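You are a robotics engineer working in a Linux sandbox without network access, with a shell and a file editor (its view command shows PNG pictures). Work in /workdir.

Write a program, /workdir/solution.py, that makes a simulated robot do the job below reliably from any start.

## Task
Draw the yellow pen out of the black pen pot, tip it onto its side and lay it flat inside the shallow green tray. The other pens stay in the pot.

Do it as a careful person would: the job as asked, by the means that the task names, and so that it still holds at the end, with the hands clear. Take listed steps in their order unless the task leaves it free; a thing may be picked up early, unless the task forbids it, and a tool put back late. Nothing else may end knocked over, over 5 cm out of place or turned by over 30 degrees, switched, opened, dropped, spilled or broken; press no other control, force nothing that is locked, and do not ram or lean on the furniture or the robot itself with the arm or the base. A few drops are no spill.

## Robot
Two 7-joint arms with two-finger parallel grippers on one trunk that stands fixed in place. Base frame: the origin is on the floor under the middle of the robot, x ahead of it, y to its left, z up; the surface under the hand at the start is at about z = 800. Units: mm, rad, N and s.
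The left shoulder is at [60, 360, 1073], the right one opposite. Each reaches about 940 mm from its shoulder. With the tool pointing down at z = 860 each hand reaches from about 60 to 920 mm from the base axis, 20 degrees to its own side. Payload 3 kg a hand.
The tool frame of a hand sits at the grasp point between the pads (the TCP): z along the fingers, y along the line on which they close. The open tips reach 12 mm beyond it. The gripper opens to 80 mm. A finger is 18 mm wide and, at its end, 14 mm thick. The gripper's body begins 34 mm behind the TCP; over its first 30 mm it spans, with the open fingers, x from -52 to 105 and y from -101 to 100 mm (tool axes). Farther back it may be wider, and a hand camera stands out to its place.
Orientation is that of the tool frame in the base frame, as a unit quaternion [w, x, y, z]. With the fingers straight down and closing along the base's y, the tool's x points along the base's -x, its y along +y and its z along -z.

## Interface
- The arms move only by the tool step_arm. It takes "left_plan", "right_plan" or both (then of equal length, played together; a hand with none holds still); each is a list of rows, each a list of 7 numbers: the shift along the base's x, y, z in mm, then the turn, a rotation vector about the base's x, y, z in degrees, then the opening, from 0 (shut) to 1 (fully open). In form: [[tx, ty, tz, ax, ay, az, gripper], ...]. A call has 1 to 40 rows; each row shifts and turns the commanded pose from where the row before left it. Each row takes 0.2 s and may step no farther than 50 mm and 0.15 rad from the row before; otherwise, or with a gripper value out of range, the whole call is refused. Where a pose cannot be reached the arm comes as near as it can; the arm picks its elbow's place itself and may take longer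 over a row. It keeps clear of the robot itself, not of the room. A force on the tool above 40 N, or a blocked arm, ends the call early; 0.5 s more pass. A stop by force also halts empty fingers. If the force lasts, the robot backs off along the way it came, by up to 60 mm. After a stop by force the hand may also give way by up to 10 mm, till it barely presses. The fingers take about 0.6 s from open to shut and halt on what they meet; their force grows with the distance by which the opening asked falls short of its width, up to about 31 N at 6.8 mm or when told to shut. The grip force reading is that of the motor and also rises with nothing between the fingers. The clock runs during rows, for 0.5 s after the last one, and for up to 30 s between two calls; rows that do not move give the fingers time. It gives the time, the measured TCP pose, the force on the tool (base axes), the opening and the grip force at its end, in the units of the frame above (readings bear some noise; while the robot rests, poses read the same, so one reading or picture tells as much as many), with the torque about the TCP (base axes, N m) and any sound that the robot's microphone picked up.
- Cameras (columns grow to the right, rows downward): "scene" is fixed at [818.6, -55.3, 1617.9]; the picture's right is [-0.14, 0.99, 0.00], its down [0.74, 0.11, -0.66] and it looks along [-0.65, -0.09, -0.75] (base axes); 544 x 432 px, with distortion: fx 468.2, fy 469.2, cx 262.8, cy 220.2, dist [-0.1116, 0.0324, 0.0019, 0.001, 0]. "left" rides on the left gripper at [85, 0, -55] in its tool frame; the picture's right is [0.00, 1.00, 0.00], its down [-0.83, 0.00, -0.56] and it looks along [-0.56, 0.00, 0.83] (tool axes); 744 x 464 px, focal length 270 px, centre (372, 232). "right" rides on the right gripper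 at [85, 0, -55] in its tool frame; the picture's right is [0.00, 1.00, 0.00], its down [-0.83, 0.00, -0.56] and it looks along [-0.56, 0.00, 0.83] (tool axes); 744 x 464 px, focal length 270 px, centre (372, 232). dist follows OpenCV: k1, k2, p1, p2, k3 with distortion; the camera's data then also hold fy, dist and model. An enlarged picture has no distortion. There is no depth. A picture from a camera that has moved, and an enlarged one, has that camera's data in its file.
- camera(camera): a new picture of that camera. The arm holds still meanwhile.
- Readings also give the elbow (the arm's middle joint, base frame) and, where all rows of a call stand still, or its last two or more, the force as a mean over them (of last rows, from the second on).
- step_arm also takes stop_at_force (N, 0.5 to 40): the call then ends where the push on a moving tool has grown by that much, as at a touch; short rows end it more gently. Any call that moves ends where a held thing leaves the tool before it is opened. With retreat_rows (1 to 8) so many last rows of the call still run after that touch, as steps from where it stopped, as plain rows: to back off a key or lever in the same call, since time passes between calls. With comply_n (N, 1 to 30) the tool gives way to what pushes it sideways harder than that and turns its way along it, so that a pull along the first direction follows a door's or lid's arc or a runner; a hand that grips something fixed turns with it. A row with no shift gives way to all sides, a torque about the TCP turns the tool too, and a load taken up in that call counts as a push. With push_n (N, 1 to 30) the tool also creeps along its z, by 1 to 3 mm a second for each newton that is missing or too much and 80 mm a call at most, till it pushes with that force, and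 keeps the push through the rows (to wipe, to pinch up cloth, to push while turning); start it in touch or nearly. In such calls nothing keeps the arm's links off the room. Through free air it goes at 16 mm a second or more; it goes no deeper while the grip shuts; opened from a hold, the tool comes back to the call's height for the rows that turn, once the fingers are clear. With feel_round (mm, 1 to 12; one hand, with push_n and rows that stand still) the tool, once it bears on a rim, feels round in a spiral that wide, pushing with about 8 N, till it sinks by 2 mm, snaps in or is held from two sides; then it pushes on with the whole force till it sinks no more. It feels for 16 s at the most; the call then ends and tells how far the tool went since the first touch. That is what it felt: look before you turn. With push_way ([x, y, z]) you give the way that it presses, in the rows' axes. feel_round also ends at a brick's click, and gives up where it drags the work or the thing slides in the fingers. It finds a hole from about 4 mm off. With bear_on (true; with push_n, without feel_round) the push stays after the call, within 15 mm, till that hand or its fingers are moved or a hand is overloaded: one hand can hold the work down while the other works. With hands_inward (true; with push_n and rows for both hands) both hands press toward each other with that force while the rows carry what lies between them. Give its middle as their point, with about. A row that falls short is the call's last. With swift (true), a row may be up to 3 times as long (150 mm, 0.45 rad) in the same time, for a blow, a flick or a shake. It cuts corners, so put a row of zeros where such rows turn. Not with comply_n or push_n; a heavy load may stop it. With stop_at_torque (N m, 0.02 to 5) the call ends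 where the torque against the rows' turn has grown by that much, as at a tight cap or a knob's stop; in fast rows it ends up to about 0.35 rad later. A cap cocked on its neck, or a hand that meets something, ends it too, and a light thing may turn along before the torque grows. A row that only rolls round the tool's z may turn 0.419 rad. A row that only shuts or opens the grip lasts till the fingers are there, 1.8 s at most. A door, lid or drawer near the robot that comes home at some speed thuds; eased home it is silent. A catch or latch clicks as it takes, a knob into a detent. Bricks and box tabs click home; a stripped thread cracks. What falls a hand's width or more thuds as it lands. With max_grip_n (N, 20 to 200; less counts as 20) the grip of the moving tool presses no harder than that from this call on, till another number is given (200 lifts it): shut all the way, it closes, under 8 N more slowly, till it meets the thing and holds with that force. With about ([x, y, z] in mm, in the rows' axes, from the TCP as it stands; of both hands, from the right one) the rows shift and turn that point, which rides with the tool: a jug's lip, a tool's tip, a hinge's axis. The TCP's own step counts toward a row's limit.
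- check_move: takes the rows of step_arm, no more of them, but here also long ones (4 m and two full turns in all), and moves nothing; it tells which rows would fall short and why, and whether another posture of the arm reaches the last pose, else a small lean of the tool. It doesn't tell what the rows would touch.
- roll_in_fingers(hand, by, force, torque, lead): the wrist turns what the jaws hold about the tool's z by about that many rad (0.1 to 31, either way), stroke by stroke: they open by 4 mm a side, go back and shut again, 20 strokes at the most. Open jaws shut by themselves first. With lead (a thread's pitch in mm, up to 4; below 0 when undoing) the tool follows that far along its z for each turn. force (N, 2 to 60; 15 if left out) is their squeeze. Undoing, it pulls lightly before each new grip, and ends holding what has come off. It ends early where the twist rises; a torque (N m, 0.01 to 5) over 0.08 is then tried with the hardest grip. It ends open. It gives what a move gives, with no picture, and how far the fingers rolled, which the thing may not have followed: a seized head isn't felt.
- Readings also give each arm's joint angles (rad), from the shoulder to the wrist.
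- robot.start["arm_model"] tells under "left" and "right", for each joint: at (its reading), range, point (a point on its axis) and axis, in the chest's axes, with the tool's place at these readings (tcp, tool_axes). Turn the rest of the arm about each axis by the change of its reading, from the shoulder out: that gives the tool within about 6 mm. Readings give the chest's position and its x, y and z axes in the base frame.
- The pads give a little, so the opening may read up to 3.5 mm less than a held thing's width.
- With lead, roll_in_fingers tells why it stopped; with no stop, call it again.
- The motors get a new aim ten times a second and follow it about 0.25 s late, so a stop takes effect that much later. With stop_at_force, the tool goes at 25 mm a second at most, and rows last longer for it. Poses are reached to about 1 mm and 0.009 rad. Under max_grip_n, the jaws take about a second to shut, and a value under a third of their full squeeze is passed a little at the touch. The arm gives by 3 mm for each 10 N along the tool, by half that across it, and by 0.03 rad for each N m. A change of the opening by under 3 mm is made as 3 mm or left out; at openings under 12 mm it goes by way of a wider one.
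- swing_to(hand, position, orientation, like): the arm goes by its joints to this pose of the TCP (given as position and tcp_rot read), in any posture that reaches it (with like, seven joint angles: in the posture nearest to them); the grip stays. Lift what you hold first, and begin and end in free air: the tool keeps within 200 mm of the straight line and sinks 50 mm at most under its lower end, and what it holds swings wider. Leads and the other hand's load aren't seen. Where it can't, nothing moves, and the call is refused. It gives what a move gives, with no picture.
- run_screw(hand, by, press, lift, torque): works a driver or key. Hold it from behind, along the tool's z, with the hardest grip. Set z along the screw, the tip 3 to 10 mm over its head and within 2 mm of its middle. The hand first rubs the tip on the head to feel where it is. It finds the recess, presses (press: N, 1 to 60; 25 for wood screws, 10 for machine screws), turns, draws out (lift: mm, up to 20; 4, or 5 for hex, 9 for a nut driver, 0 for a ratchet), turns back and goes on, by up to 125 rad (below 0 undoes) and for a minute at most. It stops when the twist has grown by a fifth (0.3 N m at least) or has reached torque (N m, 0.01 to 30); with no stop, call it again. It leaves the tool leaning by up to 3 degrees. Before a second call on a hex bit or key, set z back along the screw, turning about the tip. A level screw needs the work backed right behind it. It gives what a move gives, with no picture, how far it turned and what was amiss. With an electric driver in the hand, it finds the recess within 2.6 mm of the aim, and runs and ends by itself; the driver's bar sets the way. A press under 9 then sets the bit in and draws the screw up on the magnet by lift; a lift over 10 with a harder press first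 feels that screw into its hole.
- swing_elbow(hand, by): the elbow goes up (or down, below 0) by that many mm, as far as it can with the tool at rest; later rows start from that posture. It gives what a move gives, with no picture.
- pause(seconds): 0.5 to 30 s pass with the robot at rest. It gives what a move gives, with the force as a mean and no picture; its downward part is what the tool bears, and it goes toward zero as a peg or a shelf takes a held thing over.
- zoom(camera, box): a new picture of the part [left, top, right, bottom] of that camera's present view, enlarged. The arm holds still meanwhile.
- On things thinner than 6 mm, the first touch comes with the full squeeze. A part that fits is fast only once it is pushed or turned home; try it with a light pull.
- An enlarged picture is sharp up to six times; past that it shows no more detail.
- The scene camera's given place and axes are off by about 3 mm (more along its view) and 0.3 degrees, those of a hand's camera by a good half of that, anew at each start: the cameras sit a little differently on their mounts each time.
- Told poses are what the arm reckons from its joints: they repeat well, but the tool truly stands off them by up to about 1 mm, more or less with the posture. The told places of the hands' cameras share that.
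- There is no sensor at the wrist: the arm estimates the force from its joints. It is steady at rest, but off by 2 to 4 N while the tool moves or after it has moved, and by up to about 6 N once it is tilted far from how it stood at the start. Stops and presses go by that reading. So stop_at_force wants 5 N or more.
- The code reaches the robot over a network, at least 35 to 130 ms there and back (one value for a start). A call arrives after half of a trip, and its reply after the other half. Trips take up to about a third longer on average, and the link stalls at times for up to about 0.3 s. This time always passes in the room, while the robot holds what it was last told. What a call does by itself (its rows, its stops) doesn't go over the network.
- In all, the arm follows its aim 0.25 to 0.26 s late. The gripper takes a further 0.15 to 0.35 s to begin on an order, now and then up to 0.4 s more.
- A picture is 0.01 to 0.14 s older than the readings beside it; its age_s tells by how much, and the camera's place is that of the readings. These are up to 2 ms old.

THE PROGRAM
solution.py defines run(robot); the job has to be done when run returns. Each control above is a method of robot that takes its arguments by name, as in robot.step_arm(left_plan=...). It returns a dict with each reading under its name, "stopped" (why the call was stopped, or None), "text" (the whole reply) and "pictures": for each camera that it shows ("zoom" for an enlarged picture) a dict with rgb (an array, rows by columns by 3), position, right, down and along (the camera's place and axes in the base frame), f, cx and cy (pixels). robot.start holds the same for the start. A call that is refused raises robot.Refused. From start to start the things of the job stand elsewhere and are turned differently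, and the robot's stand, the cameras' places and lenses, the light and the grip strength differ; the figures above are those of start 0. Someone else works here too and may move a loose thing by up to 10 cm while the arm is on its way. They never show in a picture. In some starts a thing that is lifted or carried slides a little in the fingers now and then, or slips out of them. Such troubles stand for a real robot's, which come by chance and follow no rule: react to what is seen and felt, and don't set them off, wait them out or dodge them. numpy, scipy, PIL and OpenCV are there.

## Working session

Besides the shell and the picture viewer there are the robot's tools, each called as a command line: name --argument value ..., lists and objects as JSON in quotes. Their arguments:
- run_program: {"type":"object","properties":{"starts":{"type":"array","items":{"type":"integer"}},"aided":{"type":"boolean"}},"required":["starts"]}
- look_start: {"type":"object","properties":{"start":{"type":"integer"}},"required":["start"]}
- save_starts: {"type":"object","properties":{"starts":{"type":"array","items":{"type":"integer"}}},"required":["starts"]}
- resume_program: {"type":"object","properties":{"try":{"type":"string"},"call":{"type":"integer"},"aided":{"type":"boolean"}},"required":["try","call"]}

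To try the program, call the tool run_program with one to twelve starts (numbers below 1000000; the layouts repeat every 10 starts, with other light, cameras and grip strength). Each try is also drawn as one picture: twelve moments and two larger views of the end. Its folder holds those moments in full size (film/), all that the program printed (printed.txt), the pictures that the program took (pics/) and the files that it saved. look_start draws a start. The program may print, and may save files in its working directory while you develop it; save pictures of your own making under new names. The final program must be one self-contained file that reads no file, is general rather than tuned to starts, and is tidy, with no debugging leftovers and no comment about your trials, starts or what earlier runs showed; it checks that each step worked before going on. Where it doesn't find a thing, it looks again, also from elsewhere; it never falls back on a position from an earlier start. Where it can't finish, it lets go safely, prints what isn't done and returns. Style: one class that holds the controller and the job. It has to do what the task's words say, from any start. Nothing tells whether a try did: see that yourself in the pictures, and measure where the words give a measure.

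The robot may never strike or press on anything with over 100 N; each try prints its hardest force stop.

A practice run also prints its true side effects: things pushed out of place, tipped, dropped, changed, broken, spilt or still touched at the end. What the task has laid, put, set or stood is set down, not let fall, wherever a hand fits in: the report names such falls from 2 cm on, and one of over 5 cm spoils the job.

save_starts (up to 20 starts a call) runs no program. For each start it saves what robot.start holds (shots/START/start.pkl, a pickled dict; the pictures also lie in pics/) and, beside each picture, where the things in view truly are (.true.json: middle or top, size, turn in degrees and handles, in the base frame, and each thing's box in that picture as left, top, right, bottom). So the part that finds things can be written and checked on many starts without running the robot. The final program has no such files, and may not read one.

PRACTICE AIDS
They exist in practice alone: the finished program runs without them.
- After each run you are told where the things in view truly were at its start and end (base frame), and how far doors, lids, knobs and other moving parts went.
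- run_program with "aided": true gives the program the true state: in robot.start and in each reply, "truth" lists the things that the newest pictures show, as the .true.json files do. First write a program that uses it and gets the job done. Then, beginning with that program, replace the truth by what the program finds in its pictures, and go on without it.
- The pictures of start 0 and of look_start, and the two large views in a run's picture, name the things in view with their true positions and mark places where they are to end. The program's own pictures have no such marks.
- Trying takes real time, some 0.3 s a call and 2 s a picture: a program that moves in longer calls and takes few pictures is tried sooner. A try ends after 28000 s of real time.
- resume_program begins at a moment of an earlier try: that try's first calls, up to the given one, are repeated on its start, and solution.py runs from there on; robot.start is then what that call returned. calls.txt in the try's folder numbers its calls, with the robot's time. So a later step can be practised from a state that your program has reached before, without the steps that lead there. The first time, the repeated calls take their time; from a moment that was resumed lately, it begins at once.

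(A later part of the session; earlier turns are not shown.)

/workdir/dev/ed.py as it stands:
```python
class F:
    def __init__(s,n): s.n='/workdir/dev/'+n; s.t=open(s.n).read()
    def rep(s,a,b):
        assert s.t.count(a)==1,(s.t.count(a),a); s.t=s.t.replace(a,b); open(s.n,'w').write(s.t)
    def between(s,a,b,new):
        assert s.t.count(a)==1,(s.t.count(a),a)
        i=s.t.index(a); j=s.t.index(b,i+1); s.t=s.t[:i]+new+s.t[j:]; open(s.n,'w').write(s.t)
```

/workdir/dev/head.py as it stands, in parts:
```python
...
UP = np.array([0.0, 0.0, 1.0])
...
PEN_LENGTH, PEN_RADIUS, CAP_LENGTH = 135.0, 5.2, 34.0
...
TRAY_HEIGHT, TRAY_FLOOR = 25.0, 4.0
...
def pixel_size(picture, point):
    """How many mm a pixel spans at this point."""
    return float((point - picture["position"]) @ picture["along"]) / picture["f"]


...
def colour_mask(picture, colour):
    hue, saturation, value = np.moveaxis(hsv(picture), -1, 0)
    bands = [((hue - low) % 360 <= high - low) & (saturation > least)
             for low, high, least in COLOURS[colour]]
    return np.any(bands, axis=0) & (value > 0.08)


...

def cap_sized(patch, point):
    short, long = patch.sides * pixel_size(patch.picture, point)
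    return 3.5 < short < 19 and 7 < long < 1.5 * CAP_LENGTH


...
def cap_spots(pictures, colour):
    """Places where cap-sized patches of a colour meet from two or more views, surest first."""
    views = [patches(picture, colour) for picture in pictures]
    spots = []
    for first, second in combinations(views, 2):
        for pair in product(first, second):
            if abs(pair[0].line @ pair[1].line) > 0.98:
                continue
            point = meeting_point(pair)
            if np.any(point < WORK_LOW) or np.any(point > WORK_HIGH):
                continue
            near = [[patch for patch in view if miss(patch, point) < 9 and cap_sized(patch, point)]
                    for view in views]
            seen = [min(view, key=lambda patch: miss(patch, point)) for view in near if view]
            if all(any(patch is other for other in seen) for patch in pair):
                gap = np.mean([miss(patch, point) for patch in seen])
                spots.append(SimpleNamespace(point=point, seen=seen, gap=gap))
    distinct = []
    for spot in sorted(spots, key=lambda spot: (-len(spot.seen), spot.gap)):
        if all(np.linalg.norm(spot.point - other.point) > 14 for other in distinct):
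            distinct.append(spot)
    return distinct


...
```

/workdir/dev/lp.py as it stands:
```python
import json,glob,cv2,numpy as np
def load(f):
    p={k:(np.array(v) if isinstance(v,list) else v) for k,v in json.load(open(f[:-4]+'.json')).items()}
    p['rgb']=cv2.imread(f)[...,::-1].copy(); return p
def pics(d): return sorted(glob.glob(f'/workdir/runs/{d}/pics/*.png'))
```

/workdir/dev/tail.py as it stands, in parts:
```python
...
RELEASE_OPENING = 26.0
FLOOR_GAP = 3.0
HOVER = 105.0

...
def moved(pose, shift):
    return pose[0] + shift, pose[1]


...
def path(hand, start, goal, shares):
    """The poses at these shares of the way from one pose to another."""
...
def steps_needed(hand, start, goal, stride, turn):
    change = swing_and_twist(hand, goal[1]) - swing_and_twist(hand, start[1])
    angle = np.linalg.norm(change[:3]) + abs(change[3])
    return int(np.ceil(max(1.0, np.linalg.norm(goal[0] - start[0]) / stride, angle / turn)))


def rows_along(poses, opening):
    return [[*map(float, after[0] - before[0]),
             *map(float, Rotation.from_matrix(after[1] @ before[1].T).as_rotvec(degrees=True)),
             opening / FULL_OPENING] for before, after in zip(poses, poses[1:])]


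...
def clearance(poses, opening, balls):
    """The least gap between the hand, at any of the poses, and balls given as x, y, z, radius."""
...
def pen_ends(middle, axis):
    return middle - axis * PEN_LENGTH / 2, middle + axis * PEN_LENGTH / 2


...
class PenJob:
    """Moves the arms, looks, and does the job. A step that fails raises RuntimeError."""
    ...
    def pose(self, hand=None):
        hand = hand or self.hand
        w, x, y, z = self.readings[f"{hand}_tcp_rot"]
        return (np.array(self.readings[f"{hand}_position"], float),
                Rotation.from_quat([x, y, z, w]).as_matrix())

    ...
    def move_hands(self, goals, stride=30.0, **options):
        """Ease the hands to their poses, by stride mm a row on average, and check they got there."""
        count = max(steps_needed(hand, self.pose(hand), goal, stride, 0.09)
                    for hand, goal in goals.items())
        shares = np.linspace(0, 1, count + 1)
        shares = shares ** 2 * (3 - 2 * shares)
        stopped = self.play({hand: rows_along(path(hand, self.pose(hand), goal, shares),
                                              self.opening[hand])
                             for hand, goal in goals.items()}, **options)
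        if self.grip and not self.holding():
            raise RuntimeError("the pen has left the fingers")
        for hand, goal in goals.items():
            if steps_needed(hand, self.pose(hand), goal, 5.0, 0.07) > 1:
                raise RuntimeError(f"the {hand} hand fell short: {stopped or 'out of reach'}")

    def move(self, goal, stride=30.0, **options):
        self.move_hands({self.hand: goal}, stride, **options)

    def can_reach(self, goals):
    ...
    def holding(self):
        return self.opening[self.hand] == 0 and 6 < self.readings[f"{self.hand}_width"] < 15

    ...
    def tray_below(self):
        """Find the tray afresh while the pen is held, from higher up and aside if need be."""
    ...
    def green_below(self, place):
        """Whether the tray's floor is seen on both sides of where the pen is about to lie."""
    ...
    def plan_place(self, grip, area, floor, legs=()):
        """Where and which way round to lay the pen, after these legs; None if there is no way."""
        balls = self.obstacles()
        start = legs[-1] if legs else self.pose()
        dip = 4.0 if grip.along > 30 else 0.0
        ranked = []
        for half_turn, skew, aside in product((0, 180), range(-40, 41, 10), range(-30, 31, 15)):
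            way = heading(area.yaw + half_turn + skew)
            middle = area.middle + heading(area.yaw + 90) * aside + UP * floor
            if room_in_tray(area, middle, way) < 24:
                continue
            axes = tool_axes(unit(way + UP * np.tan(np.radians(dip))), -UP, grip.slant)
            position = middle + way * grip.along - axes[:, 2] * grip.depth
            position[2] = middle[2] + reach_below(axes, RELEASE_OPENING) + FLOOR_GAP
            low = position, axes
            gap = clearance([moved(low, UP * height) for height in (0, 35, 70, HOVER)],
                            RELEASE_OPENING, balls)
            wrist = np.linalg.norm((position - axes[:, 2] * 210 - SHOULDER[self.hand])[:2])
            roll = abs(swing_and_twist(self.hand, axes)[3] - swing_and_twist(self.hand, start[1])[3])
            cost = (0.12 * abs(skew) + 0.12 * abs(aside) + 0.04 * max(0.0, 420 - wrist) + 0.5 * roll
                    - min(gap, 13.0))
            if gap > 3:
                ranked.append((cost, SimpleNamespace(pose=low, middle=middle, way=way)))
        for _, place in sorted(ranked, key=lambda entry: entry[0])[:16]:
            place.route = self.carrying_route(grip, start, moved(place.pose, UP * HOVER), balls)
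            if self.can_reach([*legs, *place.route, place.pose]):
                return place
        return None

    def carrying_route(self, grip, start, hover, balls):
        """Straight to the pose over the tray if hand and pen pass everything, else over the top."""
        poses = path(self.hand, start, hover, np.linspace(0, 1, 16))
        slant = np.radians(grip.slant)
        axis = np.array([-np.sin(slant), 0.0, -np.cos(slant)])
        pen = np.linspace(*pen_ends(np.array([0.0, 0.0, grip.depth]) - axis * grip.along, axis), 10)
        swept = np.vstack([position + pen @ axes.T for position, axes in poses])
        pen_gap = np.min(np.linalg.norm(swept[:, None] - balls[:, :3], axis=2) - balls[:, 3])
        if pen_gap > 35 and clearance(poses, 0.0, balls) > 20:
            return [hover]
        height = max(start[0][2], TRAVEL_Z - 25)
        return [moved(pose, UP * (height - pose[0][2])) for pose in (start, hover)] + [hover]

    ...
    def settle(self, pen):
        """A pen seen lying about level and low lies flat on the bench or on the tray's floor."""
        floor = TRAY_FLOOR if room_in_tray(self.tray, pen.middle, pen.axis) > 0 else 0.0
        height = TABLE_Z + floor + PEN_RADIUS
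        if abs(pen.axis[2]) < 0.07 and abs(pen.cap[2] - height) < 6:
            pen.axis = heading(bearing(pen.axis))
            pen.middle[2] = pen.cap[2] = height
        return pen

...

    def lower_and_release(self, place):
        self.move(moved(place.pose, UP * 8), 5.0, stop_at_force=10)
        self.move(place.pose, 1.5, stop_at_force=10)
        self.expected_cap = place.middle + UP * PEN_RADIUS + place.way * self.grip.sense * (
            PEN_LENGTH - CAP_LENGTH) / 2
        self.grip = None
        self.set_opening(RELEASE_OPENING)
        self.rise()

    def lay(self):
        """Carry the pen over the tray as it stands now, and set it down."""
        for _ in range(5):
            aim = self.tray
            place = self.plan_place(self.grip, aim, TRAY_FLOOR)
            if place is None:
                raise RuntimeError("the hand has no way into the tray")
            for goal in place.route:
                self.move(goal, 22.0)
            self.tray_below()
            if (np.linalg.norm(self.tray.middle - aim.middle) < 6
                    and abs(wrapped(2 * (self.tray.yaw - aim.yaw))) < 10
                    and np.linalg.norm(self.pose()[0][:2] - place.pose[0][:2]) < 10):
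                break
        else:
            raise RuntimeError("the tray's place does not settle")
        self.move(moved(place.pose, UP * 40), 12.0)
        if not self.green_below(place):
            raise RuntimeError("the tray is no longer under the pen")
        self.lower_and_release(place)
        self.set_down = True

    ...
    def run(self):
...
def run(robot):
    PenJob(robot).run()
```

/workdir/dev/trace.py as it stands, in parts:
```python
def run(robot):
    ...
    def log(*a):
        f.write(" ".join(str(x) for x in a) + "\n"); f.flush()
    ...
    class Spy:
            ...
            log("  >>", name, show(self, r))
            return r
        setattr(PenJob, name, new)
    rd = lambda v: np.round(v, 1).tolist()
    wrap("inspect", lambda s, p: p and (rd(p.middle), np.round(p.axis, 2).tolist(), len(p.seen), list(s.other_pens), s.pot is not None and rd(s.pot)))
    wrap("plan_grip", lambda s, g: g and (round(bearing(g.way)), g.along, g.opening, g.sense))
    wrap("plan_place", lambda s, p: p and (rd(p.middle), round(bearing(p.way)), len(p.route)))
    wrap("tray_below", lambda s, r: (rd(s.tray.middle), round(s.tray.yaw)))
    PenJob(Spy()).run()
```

View /workdir/pics/m.png

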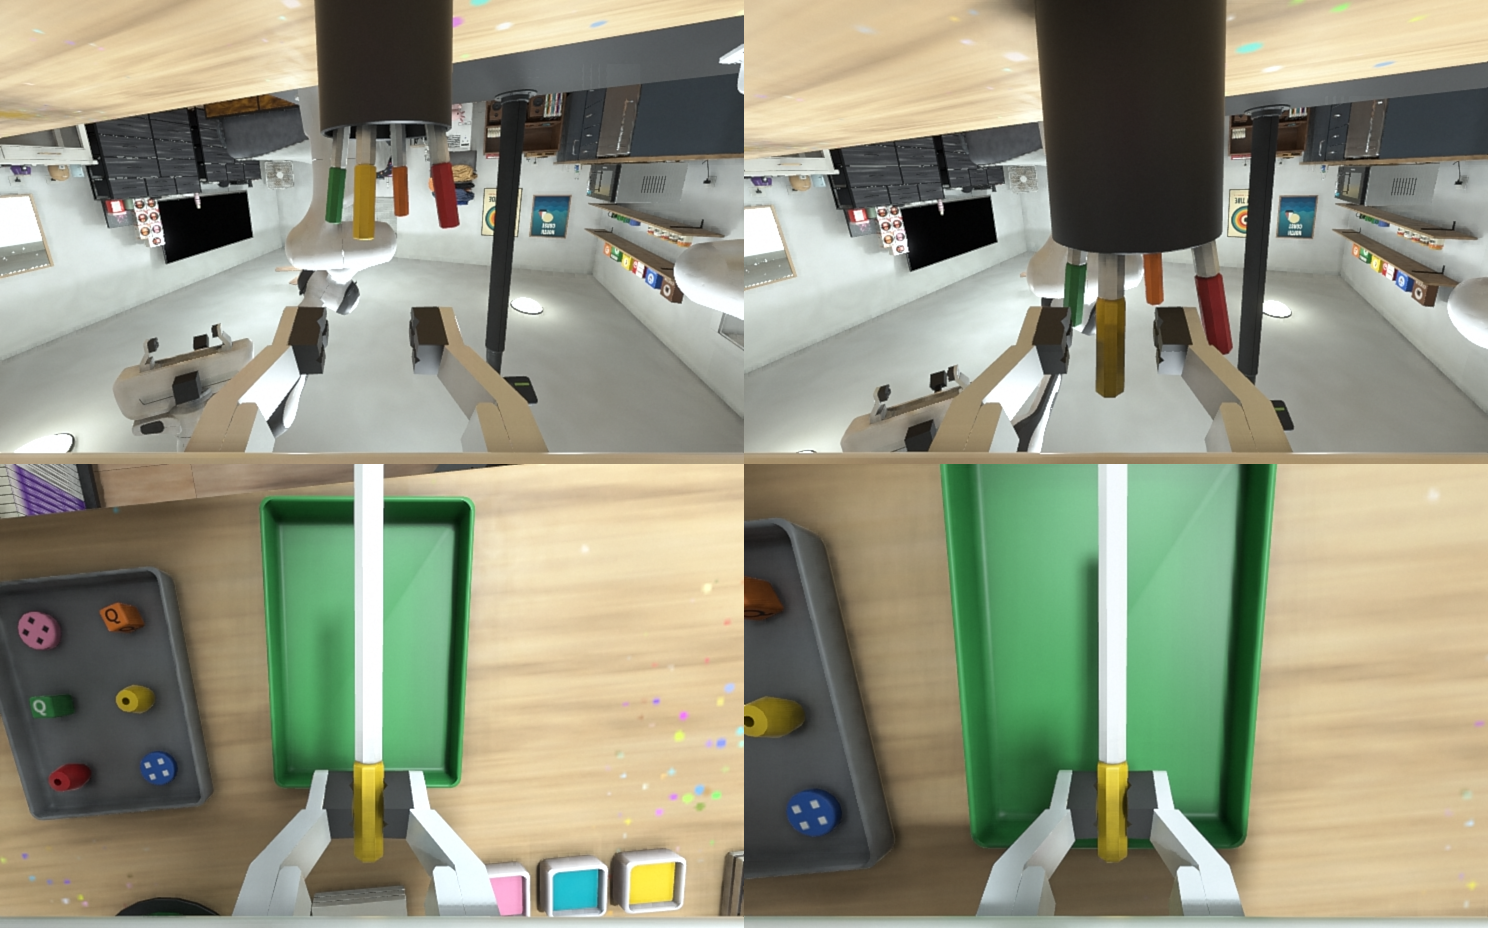

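```bash
cd /workdir/dev && cat > held.py <<'E'
import sys,glob,numpy as np,cv2
from lp import *
exec(open('head.py').read())
for d in sorted(sum([glob.glob('/workdir/runs/'+a+'_*') for a in sys.argv[1:]],[])):
    d=d.split('/')[-1]; out=[]
    for f in pics(d):
        if 'zoom' in f or 'scene' in f: continue
        p=load(f)
        m=colour_mask(p,'yellow')[270:430,362:380].mean(1)>.5
        if m.sum()<40: continue
        r=np.flatnonzero(m)+270
        g=colour_mask(p,'tray')
        ws=[int((~g[row,335:410]).sum()) for row in (70,150,250)]
        out.append((int(f.split('/')[-1][:3]),int(r[0]),int(r[-1]),ws if ws[1]<50 else ''))
    print(d,out)
E
python3 held.py 004 005 006 007 008
```

```text
004_start1 [(25, 300, 392, ''), (27, 299, 392, ''), (31, 299, 390, ''), (36, 299, 393, [75, 29, 28]), (44, 299, 394, [30, 29, 27]), (50, 299, 394, [29, 28, 27])]
004_start2 [(25, 294, 387, ''), (27, 294, 387, ''), (31, 294, 387, ''), (36, 294, 388, [75, 29, 27]), (44, 294, 389, [29, 29, 27]), (50, 294, 389, [29, 29, 26])]
004_start3 [(25, 300, 394, ''), (27, 299, 393, ''), (31, 299, 394, ''), (37, 295, 393, [75, 28, 27]), (44, 295, 394, [29, 29, 28]), (50, 296, 394, [31, 29, 28])]
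004_start4 [(25, 292, 384, ''), (27, 293, 385, ''), (31, 293, 385, ''), (36, 292, 429, [75, 29, 27]), (43, 293, 387, [29, 29, 28]), (49, 293, 388, [30, 30, 28])]
004_start5 [(25, 299, 393, ''), (27, 298, 392, ''), (31, 298, 392, ''), (36, 292, 390, [29, 30, 31]), (43, 292, 390, [29, 30, 31])]
004_start6 [(25, 298, 392, ''), (27, 298, 391, ''), (31, 299, 391, ''), (36, 299, 392, [75, 30, 29]), (43, 298, 394, [30, 29, 30]), (49, 299, 394, [30, 29, 28])]
004_start7 [(24, 300, 395, ''), (26, 300, 395, ''), (30, 300, 396, ''), (35, 300, 396, [75, 32, 30]), (42, 300, 405, [30, 31, 30]), (48, 300, 398, [31, 31, 31])]
004_start8 [(24, 299, 397, ''), (26, 299, 397, ''), (30, 299, 396, ''), (35, 299, 397, [75, 31, 31]), (42, 299, 399, [33, 32, 30]), (48, 300, 400, [32, 32, 31])]
004_start9 [(25, 301, 396, ''), (27, 299, 395, ''), (31, 299, 394, ''), (36, 297, 395, [75, 28, 29]), (43, 295, 396, [28, 28, 28]), (49, 297, 393, [30, 30, 29])]
005_start15 []
005_start21 []
006_start15 [(28, 297, 393, ''), (37, 296, 393, [30, 27, 26]), (39, 295, 393, [27, 27, 26]), (44, 296, 393, [30, 27, 26]), (46, 296, 393, [28, 27, 26]), (50, 296, 393, [30, 27, 26]), (53, 296, 393, [28, 27, 26]), (57, 294, 394, [31, 26, 26]), (59, 295, 394, [28, 26, 26]), (64, 295, 393, [30, 26, 26]), (66, 295, 394, [27, 26, 26]), (71, 295, 394, [30, 26, 26]), (73, 293, 394, [26, 26, 26]), (77, 293, 394, [28, 26, 26]), (80, 292, 393, [26, 26, 26]), (84, 293, 393, [28, 26, 26]), (86, 292, 393, [26, 26, 26]), (91, 293, 393, [26, 26, 26]), (93, 292, 393, [26, 26, 26]), (98, 293, 393, [28, 26, 26]), (100, 293, 394, [26, 26, 26]), (104, 293, 392, [75, 26, 26])]
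006_start21 [(28, 300, 392, ''), (35, 296, 380, [27, 28, 27]), (38, 296, 378, [26, 26, 27])]
007_start15 [(28, 296, 390, ''), (38, 293, 391, [28, 26, 26]), (40, 293, 392, [26, 26, 26])]
007_start21 [(28, 299, 392, ''), (37, 298, 394, [29, 27, 27]), (39, 297, 394, [27, 27, 26])]
007_start32 [(28, 303, 401, ''), (37, 304, 399, [34, 32, 30]), (39, 304, 400, [33, 32, 30])]
007_start43 [(30, 299, 394, ''), (39, 299, 399, [29, 28, 28]), (41, 299, 401, [29, 29, 28])]
008_start100 [(28, 299, 396, ''), (37, 299, 396, [28, 28, 28]), (39, 299, 396, [28, 27, 27])]
008_start101 [(28, 298, 394, ''), (37, 299, 397, [29, 28, 27]), (39, 298, 396, [29, 28, 26])]
008_start102 [(28, 300, 396, ''), (37, 298, 398, [27, 27, 27]), (39, 298, 399, [27, 27, 27])]
008_start103 [(50, 300, 394, ''), (59, 300, 397, [28, 28, 27]), (61, 300, 397, [28, 29, 27])]
008_start104 [(31, 302, 398, ''), (40, 302, 400, [29, 29, 27]), (42, 301, 400, [29, 29, 28])]
008_start105 [(48, 300, 396, ''), (58, 298, 398, [30, 28, 28]), (60, 298, 398, [29, 28, 27])]
008_start106 [(28, 299, 394, ''), (37, 300, 395, [29, 28, 28]), (39, 300, 396, [29, 28, 28])]
008_start107 [(28, 300, 392, ''), (37, 300, 393, [27, 27, 27]), (39, 300, 393, [27, 27, 26])]
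008_start108 [(33, 299, 386, ''), (42, 298, 394, [31, 28, 28]), (44, 293, 395, [25, 26, 27])]
008_start109 [(28, 301, 400, ''), (37, 302, 400, [30, 30, 28]), (39, 302, 400, [30, 29, 28])]
```

```bash
cd /workdir/dev && python3 - <<'E'
import cv2,numpy as np
r=lambda n:cv2.imread('/workdir/runs/008_start108/pics/%03d_right.png'%n)
cv2.imwrite('/workdir/pics/m.png',np.hstack([r(42)[:,200:544],r(44)[:,200:544]]))
E
ls /workdir/runs/008_start108/film; sed -n 30,45p /workdir/runs/008_start108/calls.txt | cut -c1-200
```

```text
00_0s.png
01_3s.png
02_10s.png
03_15s.png
04_21s.png
05_26s.png
06_33s.png
07_40s.png
08_46s.png
09_54s.png
10_62s.png
11_66s.png
30 29.1 s step_arm
31 30.5 s step_arm
32 32.9 s step_arm
33 35.0 s step_arm
34 35.2 s check_move
35 39.5 s step_arm
36 39.6 s camera
37 41.5 s step_arm
38 41.6 s camera
39 43.7 s step_arm
40 45.5 s step_arm
41 46.9 s step_arm
42 49.9 s step_arm
43 50.0 s check_move
44 53.7 s step_arm
45 53.8 s camera
```

View /workdir/pics/m.png

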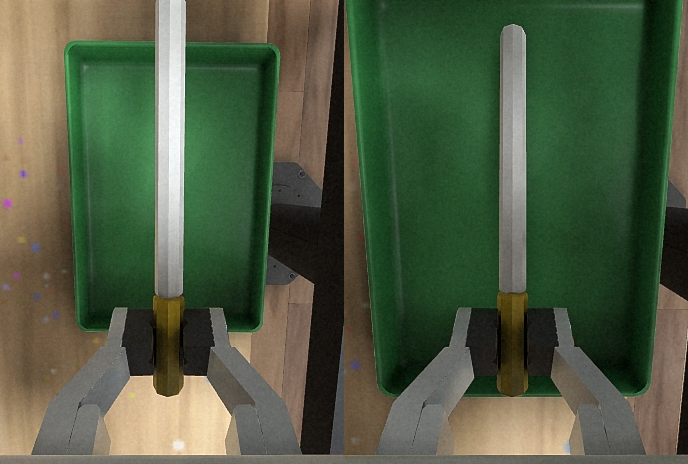

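```bash
cd /workdir/dev && cp head.py head_v7.py && cp tail.py tail_v7.py && python3 - <<'E'
from ed import F
h=F('head.py')
h.rep('''def cap_sized(patch, point):
    short, long = patch.sides * pixel_size(patch.picture, point)
    return''','''def size_at(patch, point):
    return patch.sides * pixel_size(patch.picture, point)


def cap_sized(patch, point):
    short, long = size_at(patch, point)
    return''')
h.rep('''            if all(any(patch is other for other in seen) for patch in pair):
''','''            if (all(any(patch is other for other in seen) for patch in pair)
                    and max(size_at(patch, point)[1] for patch in seen) > 0.45 * CAP_LENGTH):
''')
t=F('tail.py')
t.rep('HOVER = 105.0','HOVER = 130.0')
t.rep('''            low = position, axes
            gap = clearance([moved(low, UP * height) for height in (0, 35, 70, HOVER)],
                            RELEASE_OPENING, balls)
''','''            descent = self.way_down((position, axes), way, grip)
            gap = clearance(descent, RELEASE_OPENING, balls)
''')
t.rep('SimpleNamespace(pose=low, middle=middle, way=way)','SimpleNamespace(descent=descent, middle=middle, way=way)')
t.rep('''            place.route = self.carrying_route(grip, start, moved(place.pose, UP * HOVER), balls)
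            if self.can_reach([*legs, *place.route, place.pose]):
                return place
        return None
''','''            place.route = self.carrying_route(grip, start, place.descent[0], balls)
            if self.can_reach([*legs, *place.route, *place.descent[1::3]]):
                return place
        return None

    @staticmethod
    def way_down(low, way, grip):
        """The poses from high over the tray down to the low one, on an arc round the pen's far end.

        A pen that has drooped in the fingers so lands on that end and is levelled without a push.
        """
        lever = PEN_LENGTH / 2 + abs(grip.along)
        onward = -way * np.clip(grip.along / 30, -1, 1)
        angles = np.radians([52, 44, 36, 28, 20, 12, 4])
        arc = [moved(low, lever * (onward * (np.cos(angles[-1]) - np.cos(angle))
                                   + UP * (np.sin(angle) - np.sin(angles[-1]))))
               for angle in angles]
        return [moved(arc[0], UP * (low[0][2] + HOVER - arc[0][0][2])), *arc]
''')
t.between('''        slant = np.radians(grip.slant)
        axis = np.array([-np.sin(slant)''','''        pen_gap =''','''        slants = np.radians(grip.slant - np.sign(grip.along) * np.array([0.0, 15.0, 30.0]))
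        axes_in_hand = -np.column_stack([np.sin(slants), np.zeros(3), np.cos(slants)])
        pens = np.vstack([np.linspace(*pen_ends([0.0, 0.0, grip.depth] - axis * grip.along, axis), 10)
                          for axis in axes_in_hand])
        swept = np.vstack([position + pens @ axes.T for position, axes in poses])
''')
t.rep('''"""Straight to the pose over the tray if hand and pen pass everything, else over the top."""''',
      '''"""Straight there if the hand and even a drooping pen pass everything, else over the top."""''')
t.rep('pen_gap > 35','pen_gap > 22')
t.rep('abs(pen.axis[2]) < 0.07 and','abs(pen.axis[2]) < 0.11 and')
t.between('    def lower_and_release(','        self.expected_cap = place.middle','''    def lower_through(self, poses):
        """Go down slowly through these poses; meeting anything on the way is a setback."""
        route = [self.pose()]
        for goal in poses:
            count = steps_needed(self.hand, route[-1], goal, 4.5, 0.05)
            route += path(self.hand, route[-1], goal, np.linspace(0, 1, count + 1)[1:])
        stopped = self.play({self.hand: rows_along(route, 0.0)}, stop_at_force=10)
        self.check_arrival({self.hand: poses[-1]}, stopped)

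    def release(self, place):
''')
t.rep('''        if self.grip and not self.holding():
            raise RuntimeError("the pen has left''','''        self.check_arrival(goals, stopped)

    def check_arrival(self, goals, stopped):
        if self.grip and not self.holding():
            raise RuntimeError("the pen has left''')
t.rep('place.pose[0][:2]) < 10','place.descent[0][0][:2]) < 10')
t.rep('''        self.move(moved(place.pose, UP * 40), 12.0)
        if not self.green_below(place):
            raise RuntimeError("the tray is no longer under the pen")
        self.lower_and_release(place)
''','''        self.lower_through(place.descent[1:-2])
        if not self.green_below(place):
            raise RuntimeError("the tray is no longer under the pen")
        self.lower_through(place.descent[-2:])
        self.release(place)
''')
t.rep('''                    self.lower_and_release(place)
''','''                    self.lower_through(place.descent[1:])
                    self.release(place)
''')
E
cat > fault.py <<'E'


def _faults(robot, log, FAULTS):
    """Practice only: makes the troubles on purpose, to try the recovery."""
    import zlib
    start = robot.start
    key = (round(start["right_position"][0]), round(start["right_position"][1]))
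    kind, amount = FAULTS[zlib.crc32(start["pictures"]["scene"]["rgb"].tobytes()) % len(FAULTS)] if isinstance(FAULTS, list) else FAULTS
    import builtins; builtins.print("FAULT", kind, amount); log("FAULT", kind, amount)
    state = {"done": False, "rows": 0}
    if kind == "droop":
        old_grips, old_take, old_place = PenJob.standing_grips, PenJob.take, PenJob.plan_place
        def grips(self, pen):
            out = old_grips(self, pen)
            for g in out: g.slant = 60.0 - amount
            return out
        def take(self, pen, grip):
            old_take(self, pen, grip)
            if pen.upright: grip.slant = 60.0
        def place(self, grip, *a):
            g = SimpleNamespace(**vars(grip))
            if g.slant < 60: g.slant = 60.0
            return old_place(self, g, *a)
        PenJob.standing_grips, PenJob.take, PenJob.plan_place = grips, take, place
    if kind in ("draw", "tip", "carry"):
        old_play = PenJob.play
        def play(self, plans, **o):
            if self.grip and not state["done"]:
                state["rows"] += 1
                if state["rows"] == {"draw": 2, "tip": 3, "carry": 4}[kind]:
                    state["done"] = True
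                    rows = plans[self.hand]
                    old_play(self, {self.hand: rows[:max(1, int(len(rows) * amount))]})
                    old_play(self, {self.hand: [[0] * 6 + [0.3]] * 2})
                    old_play(self, {self.hand: [[0] * 7] * 2})
                    return "made slip"
            return old_play(self, plans, **o)
        PenJob.play = play
    if kind == "pot":
        old_take = PenJob.take
        def take(self, pen, grip):
            if not state["done"]:
                state["done"] = True
                d = np.array([*amount, 0.0])
                for p in (pen, *self.other_pens.values()):
                    p.cap, p.middle = p.cap + d, p.middle + d
                self.pot = self.pot + d; self.expected_cap = pen.cap
            old_take(self, pen, grip)
        PenJob.take = take
    if kind == "tray":
        old_lay = PenJob.lay
        def lay(self):
            if not state["done"]:
                state["done"] = True
                self.tray = SimpleNamespace(middle=self.tray.middle + [*amount[:2], 0.0], yaw=self.tray.yaw + amount[2])
            old_lay(self)
        PenJob.lay = lay
E
python3 - <<'E'
import sys; sys.path.insert(0,'/workdir/dev')
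from ed import F
t=F('trace.py'); t.rep('    PenJob(Spy()).run()','    if "FAULTS" in globals(): _faults(robot, log, FAULTS)\n    PenJob(Spy()).run()')
E
cat > build.sh <<'E'
#!/bin/bash
cd /workdir/dev
cat head.py tail.py > ../solution.py
if [ "$1" = trace ]; then cat trace.py >> ../solution.py; fi
if [ -n "$2" ]; then cat fault.py >> ../solution.py; echo "FAULTS = $2" >> ../solution.py; fi
python3 -m py_compile ../solution.py && echo built
E
./build.sh trace '("droop", 30)'
```

```text
built
```

run_program --starts '[0,4]' --aided true

```text
start 0: the program ran to its end; ended at 74 s after 57 calls; force stops 0; side effects: none; picture: runs/009_start0/film.png
truly, at the start (base frame, mm): gel pen middle [425.0, 120.0, 871.0], turned 0.0 degrees; key tray middle [339.0, -332.0, 812.0], turned -107.0 degrees; gel pen middle [400.0, 95.0, 871.0], turned -90.0 degrees; gel pen middle [375.0, 120.0, 871.0], turned 180.0 degrees; gel pen middle [400.0, 146.0, 871.0], turned 90.0 degrees; pen pot middle [400.0, 120.0, 843.0], turned 90.0 degrees; ring middle [590.0, 75.0, 808.0], turned 90.0 degrees; jewellery dish middle [590.0, 100.0, 809.0], turned 90.0 degrees; medal middle [590.0, 125.0, 806.0], turned 90.0 degrees; resin mould middle [570.0, -320.0, 807.0], turned 90.0 degrees; transfer coaster middle [600.0, -70.0, 815.0], turned 90.0 degrees; art board middle [600.0, -440.0, 812.0], turned 90.0 degrees; transfer coaster middle [600.0, -70.0, 809.0], turned 90.0 degrees; art board middle [600.0, -440.0, 807.0], turned 90.0 degrees; transfer coaster middle [600.0, -70.0, 803.0], turned 90.0 degrees; art board middle [600.0, -440.0, 802.0], turned 90.0 degrees
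truly, at the end (base frame, mm): gel pen middle [336.0, -339.0, 809.0], turned -19.0 degrees; key tray middle [338.0, -337.0, 812.0], turned -107.0 degrees; gel pen middle [400.0, 95.0, 871.0], turned -90.0 degrees; gel pen middle [375.0, 121.0, 871.0], turned -180.0 degrees; gel pen middle [400.0, 146.0, 871.0], turned 90.0 degrees; pen pot middle [400.0, 120.0, 843.0], turned 90.0 degrees; ring middle [590.0, 75.0, 808.0], turned 90.0 degrees; jewellery dish middle [590.0, 100.0, 809.0], turned 90.0 degrees; medal middle [590.0, 125.0, 806.0], turned 90.0 degrees; water jug middle [626.0, 240.0, 865.0], turned -180.0 degrees; transfer coaster middle [600.0, -70.0, 815.0], turned 90.0 degrees; transfer coaster middle [600.0, -70.0, 809.0], turned 90.0 degrees; transfer coaster middle [600.0, -70.0, 803.0], turned 90.0 degrees; foam dauber middle [700.0, 20.0, 842.0], turned 90.0 degrees; sponge middle [570.0, 380.0, 815.0]; resin mould middle [570.0, -190.0, 807.0], turned 90.0 degrees
truly, parts that move: glue gun switch turns from 0 (shut) to 50 (open) degrees: 0 at the start, 0 to 0 on the way, 0 at the end
FAULT droop 30
The yellow pen lies flat in the green tray.

start 4: the program ran to its end; ended at 141 s after 219 calls; force stops 0; side effects: none; picture: runs/009_start4/film.png
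truly, at the start (base frame, mm): gel pen middle [475.0, 120.0, 871.0], turned 0.0 degrees; key tray middle [381.0, -215.0, 812.0], turned 8.0 degrees; water jug middle [676.0, 240.0, 865.0], turned -180.0 degrees; gel pen middle [450.0, 146.0, 871.0], turned 90.0 degrees; gel pen middle [450.0, 95.0, 871.0], turned -90.0 degrees; medal middle [640.0, 125.0, 806.0], turned 90.0 degrees; resin mould middle [620.0, -255.0, 807.0], turned 90.0 degrees; jewellery dish middle [640.0, 100.0, 809.0], turned 90.0 degrees; ring middle [640.0, 75.0, 808.0], turned 90.0 degrees; resin mould middle [620.0, -320.0, 807.0], turned 90.0 degrees; gel pen middle [425.0, 120.0, 871.0], turned 180.0 degrees; resin mould middle [620.0, -190.0, 807.0], turned 90.0 degrees; foam dauber middle [750.0, 20.0, 842.0], turned 90.0 degrees; pen pot middle [450.0, 120.0, 843.0], turned 90.0 degrees; wooden plaque middle [740.0, -260.0, 809.0], turned 90.0 degrees; art board middle [650.0, -440.0, 812.0], turned 90.0 degrees
truly, at the end (base frame, mm): gel pen middle [418.0, -345.0, 805.0], turned -92.0 degrees; key tray middle [381.0, -215.0, 812.0], turned 8.0 degrees; resin mould middle [620.0, -320.0, 807.0], turned 90.0 degrees; resin mould middle [620.0, -255.0, 807.0], turned 90.0 degrees; art board middle [650.0, -440.0, 812.0], turned 90.0 degrees; art board middle [650.0, -440.0, 807.0], turned 90.0 degrees; art board middle [650.0, -440.0, 802.0], turned 90.0 degrees; resin mould middle [620.0, -190.0, 807.0], turned 90.0 degrees; wooden bead middle [422.0, -588.0, 813.0], turned 90.0 degrees; coat button middle [479.0, -588.0, 806.0], turned 11.0 degrees; letter cube middle [362.0, -586.0, 812.0], turned 106.0 degrees; sorting tray middle [420.0, -620.0, 808.0], turned 90.0 degrees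; wooden plaque middle [740.0, -260.0, 809.0], turned 90.0 degrees; wooden bead middle [477.0, -653.0, 813.0], turned 90.0 degrees; art board middle [750.0, -440.0, 802.0], turned 90.0 degrees; letter cube middle [421.0, -653.0, 812.0], turned 87.0 degrees
FAULT droop 30
Setback: the tray's place does not settle.
Setback: the tray's place does not settle.
Setback: the tray's place does not settle.
Setback: the tray's place does not settle.
Setback: the tray's place does not settle.
Setback: the tray's place does not settle.
Setback: the tray's place does not settle.
Setback: the tray's place does not settle.
Setback: the tray's place does not settle.
Setback: the tray's place does not settle.
Not done: the yellow pen is not seen lying in the tray, as the tray's place does not settle.
```

```bash
cd /workdir; grep -vE 'zoom' runs/009_start4/trace.txt | cut -c1-150 | sed -n 22,62p; echo; grep -vE 'zoom|camera' runs/009_start0/trace.txt | cut -c1-150 | sed -n 16,40p
```

```text
20 camera right
22 r 25.9 [486.4, 118.4, 926.9] w 32.2 q [ 0.2  0.8  0.7  1.4  0.   1.4 -2.1]  
23 r 27.9 [482.9, 119.3, 918.8] w 32.2 q [ 0.2  0.9  0.7  1.5  0.   1.4 -2.1]  
24 camera right
25 r 29.6 [483.0, 119.4, 918.0] w 11.0 q [ 0.2  0.9  0.7  1.5  0.   1.4 -2.1]  
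26 r 31.0 [481.1, 118.6, 928.8] w 11.0 q [ 0.2  0.8  0.7  1.5  0.   1.4 -2.1]  
27 r 33.4 [481.4, 119.3, 1031.2] w 11.0 q [ 0.1  0.7  0.8  1.4  0.1  1.6 -2.1]  
28 r 35.4 [520.4, 111.1, 1041.3] w 11.0 q [ 0.2  0.5  0.7  1.6 -0.3  1.2 -2. ]  
  >> plan_place ([379.3, -212.5, 804.0], 7, 1)
30 r 43.4 [384.4, -211.6, 951.6] w 11.0 q [-0.1 -0.1  0.4  2.5  0.2  1.2  0.1]  
31 camera right
     TRUE gel pen [([346.0, -216.0, 924.0], -153.0, 56)]
32 camera scene
  >> tray_below ([385.2, -220.8, 800.0], 7)
  >> plan_place ([385.2, -220.8, 804.0], 7, 1)
34 r 44.8 [390.7, -220.9, 951.4] w 11.0 q [-0.1 -0.1  0.4  2.5  0.2  1.2  0.1]  
35 camera right
     TRUE gel pen [([352.0, -225.0, 924.0], -154.0, 56)]
  >> tray_below ([376.3, -214.1, 800.0], 7)
  >> plan_place ([376.3, -214.1, 804.0], 7, 1)
37 r 46.0 [381.8, -212.7, 953.0] w 11.0 q [-0.1 -0.2  0.4  2.5  0.2  1.2  0.1]  
38 camera right
     TRUE gel pen [([343.0, -218.0, 925.0], -153.0, 56)]
39 camera scene
  >> tray_below ([385.4, -221.0, 800.0], 7)
  >> plan_place ([385.4, -221.0, 804.0], 7, 1)
41 r 47.3 [390.6, -220.6, 951.6] w 11.0 q [-0.1 -0.1  0.4  2.5  0.2  1.2  0.1]  
42 camera right
     TRUE gel pen [([352.0, -226.0, 924.0], -154.0, 56)]
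  >> tray_below ([375.2, -214.1, 800.0], 7)
  >> plan_place ([375.2, -214.1, 804.0], 7, 1)
44 r 48.5 [380.3, -213.5, 951.6] w 11.0 q [-0.  -0.2  0.4  2.5  0.2  1.2  0.1]  
45 camera right
     TRUE gel pen [([342.0, -218.0, 924.0], -153.0, 56)]
46 camera scene
     TRUE gel pen [([342.0, -219.0, 924.0], -153.0, 56)]
  >> tray_below ([385.4, -221.0, 800.0], 7)
PRINT Setback: the tray's place does not settle.
47 r 50.4 [380.0, -213.5, 1045.7] w 11.0 q [-0.  -0.3  0.4  2.4  0.2  1.5  0.1]  
  >> plan_place ([385.4, -221.0, 804.0], 7, 1)
49 r 52.2 [390.9, -220.0, 951.2] w 11.0 q [-0.  -0.1  0.4  2.5  0.2  1.2  0.1]  

22 r 25.7 [437.8, 120.7, 932.1] w 31.9 q [ 0.1  0.8  0.8  1.6  0.   1.3 -2.1]  
23 r 27.9 [433.2, 120.6, 922.0] w 31.9 q [ 0.1  0.8  0.8  1.6  0.   1.3 -2.1]  
25 r 29.5 [433.1, 120.7, 922.2] w 10.8 q [ 0.1  0.8  0.8  1.6  0.   1.3 -2.1]  
26 r 30.9 [432.4, 121.4, 932.2] w 10.8 q [ 0.1  0.8  0.8  1.6  0.   1.3 -2.1]  
27 r 33.3 [432.6, 121.7, 1035.7] w 10.8 q [ 0.1  0.6  0.9  1.5  0.1  1.5 -2.1]  
28 r 35.4 [472.3, 115.9, 1044.3] w 10.8 q [ 0.2  0.4  0.8  1.7 -0.2  1.2 -2. ]  
  >> plan_place ([341.7, -330.2, 804.0], 73, 1)
30 r 41.2 [343.1, -325.5, 952.1] w 10.8 q [-0.2 -0.6  0.6  2.9 -0.1  1.  -1. ]  
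     TRUE gel pen [([331.0, -365.0, 923.0], -92.0, 55)]
  >> tray_below ([336.6, -337.4, 800.0], 73)
  >> plan_place ([336.6, -337.4, 804.0], 73, 1)
34 r 42.7 [337.6, -331.9, 952.6] w 10.8 q [-0.2 -0.6  0.6  2.9 -0.1  1.  -1. ]  
     TRUE gel pen [([325.0, -372.0, 922.0], -93.0, 55)]
     TRUE gel pen [([325.0, -371.0, 922.0], -93.0, 55)]
  >> tray_below ([335.6, -337.2, 800.0], 73)
37 r 49.1 [350.1, -295.7, 853.6] w 10.8 q [-0.4 -0.1  0.8  2.8 -0.4  0.7 -0.6]  
     TRUE key tray [([339.0, -333.0, 812.0], -107.0, 0)]
     TRUE gel pen [([336.0, -341.0, 834.0], -85.0, 67)]
39 r 51.5 [351.8, -291.1, 821.4] w 10.8 q [-0.5  0.   0.8  2.8 -0.6  0.7 -0.4]  
40 r 53.1 [351.6, -291.2, 820.6] w 26.0 q [-0.5  0.   0.8  2.8 -0.6  0.7 -0.3]  
41 r 56.1 [351.7, -290.9, 1044.8] w 26.0 q [-0.2 -0.7  0.6  2.7 -0.   1.3 -1. ]  
43 r 60.6 [256.2, -295.1, 1044.8] w 26.0 q [-0.2 -1.4  0.5  3.   0.5  1.5 -0.2]  
     TRUE key tray [([338.0, -337.0, 812.0], -107.0, 0)]
     TRUE gel pen [([336.0, -339.0, 809.0], -19.0, 90)]
47 r 64.9 [341.7, -383.7, 1044.7] w 26.0 q [-0.1 -0.9  0.   2.9  0.   1.1 -1.6]  
```

```bash
cd /workdir/dev && python3 - <<'E'
from ed import F
t=F('tail.py')
t.rep('''        return [moved(arc[0], UP * (low[0][2] + HOVER - arc[0][0][2])), *arc]
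''','''        return [moved(low, UP * HOVER), moved(arc[0], UP * (low[0][2] + HOVER - arc[0][0][2])), *arc]
''')
t.rep('*place.descent[1::3]','*place.descent[2::3]')
t.between('    def lower_through(self','    def release(self','''    def go_over(self, place):
        if place is None:
            raise RuntimeError("the hand has no way into the tray")
        for goal in place.route:
            self.move(goal, 22.0)

    def lower_through(self, poses):
        """Go down slowly through these poses; meeting anything on the way is a setback."""
        route = [self.pose()]
        for goal in poses:
            count = steps_needed(self.hand, route[-1], goal, 4.5, 0.05)
            route += path(self.hand, route[-1], goal, np.linspace(0, 1, count + 1)[1:])
        stopped = self.play({self.hand: rows_along(route, 0.0)}, stop_at_force=10)
        self.check_arrival({self.hand: poses[-1]}, stopped)

''')
t.between('        for _ in range(5):\n            aim = self.tray','        self.lower_through(place.descent[1:-2])','''        for _ in range(3):
            aim = self.tray
            self.go_over(self.plan_place(self.grip, aim, TRAY_FLOOR))
            self.tray_below()
            if np.linalg.norm(self.tray.middle - aim.middle) < 20:
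                break
        place = self.plan_place(self.grip, self.tray, TRAY_FLOOR)
        self.go_over(place)
''')
t.rep('''                    for goal in place.route:
                        self.move(goal, 22.0)
                    self.lower_through''','''                    self.go_over(place)
                    self.lower_through''')
E
./build.sh trace '[("draw",0.55),("draw",0.9),("tip",0.6),("carry",0.15),("carry",0.35),("carry",0.5),("carry",0.7),("carry",0.95)]'
cat > res.py <<'E'
import sys,glob
for d in sorted(sum([glob.glob('/workdir/runs/'+a+'*') for a in sys.argv[1:]],[])):
    print('==',d.split('/')[-1])
    for l in open(d+'/trace.txt'):
        if l.startswith(('PRINT','FAULT','  >> inspect','  >> plan_grip')) or 'stop' in l or "['" in l and '>>' not in l: print('  ',l.rstrip()[:170])
E
```

```text
built
```

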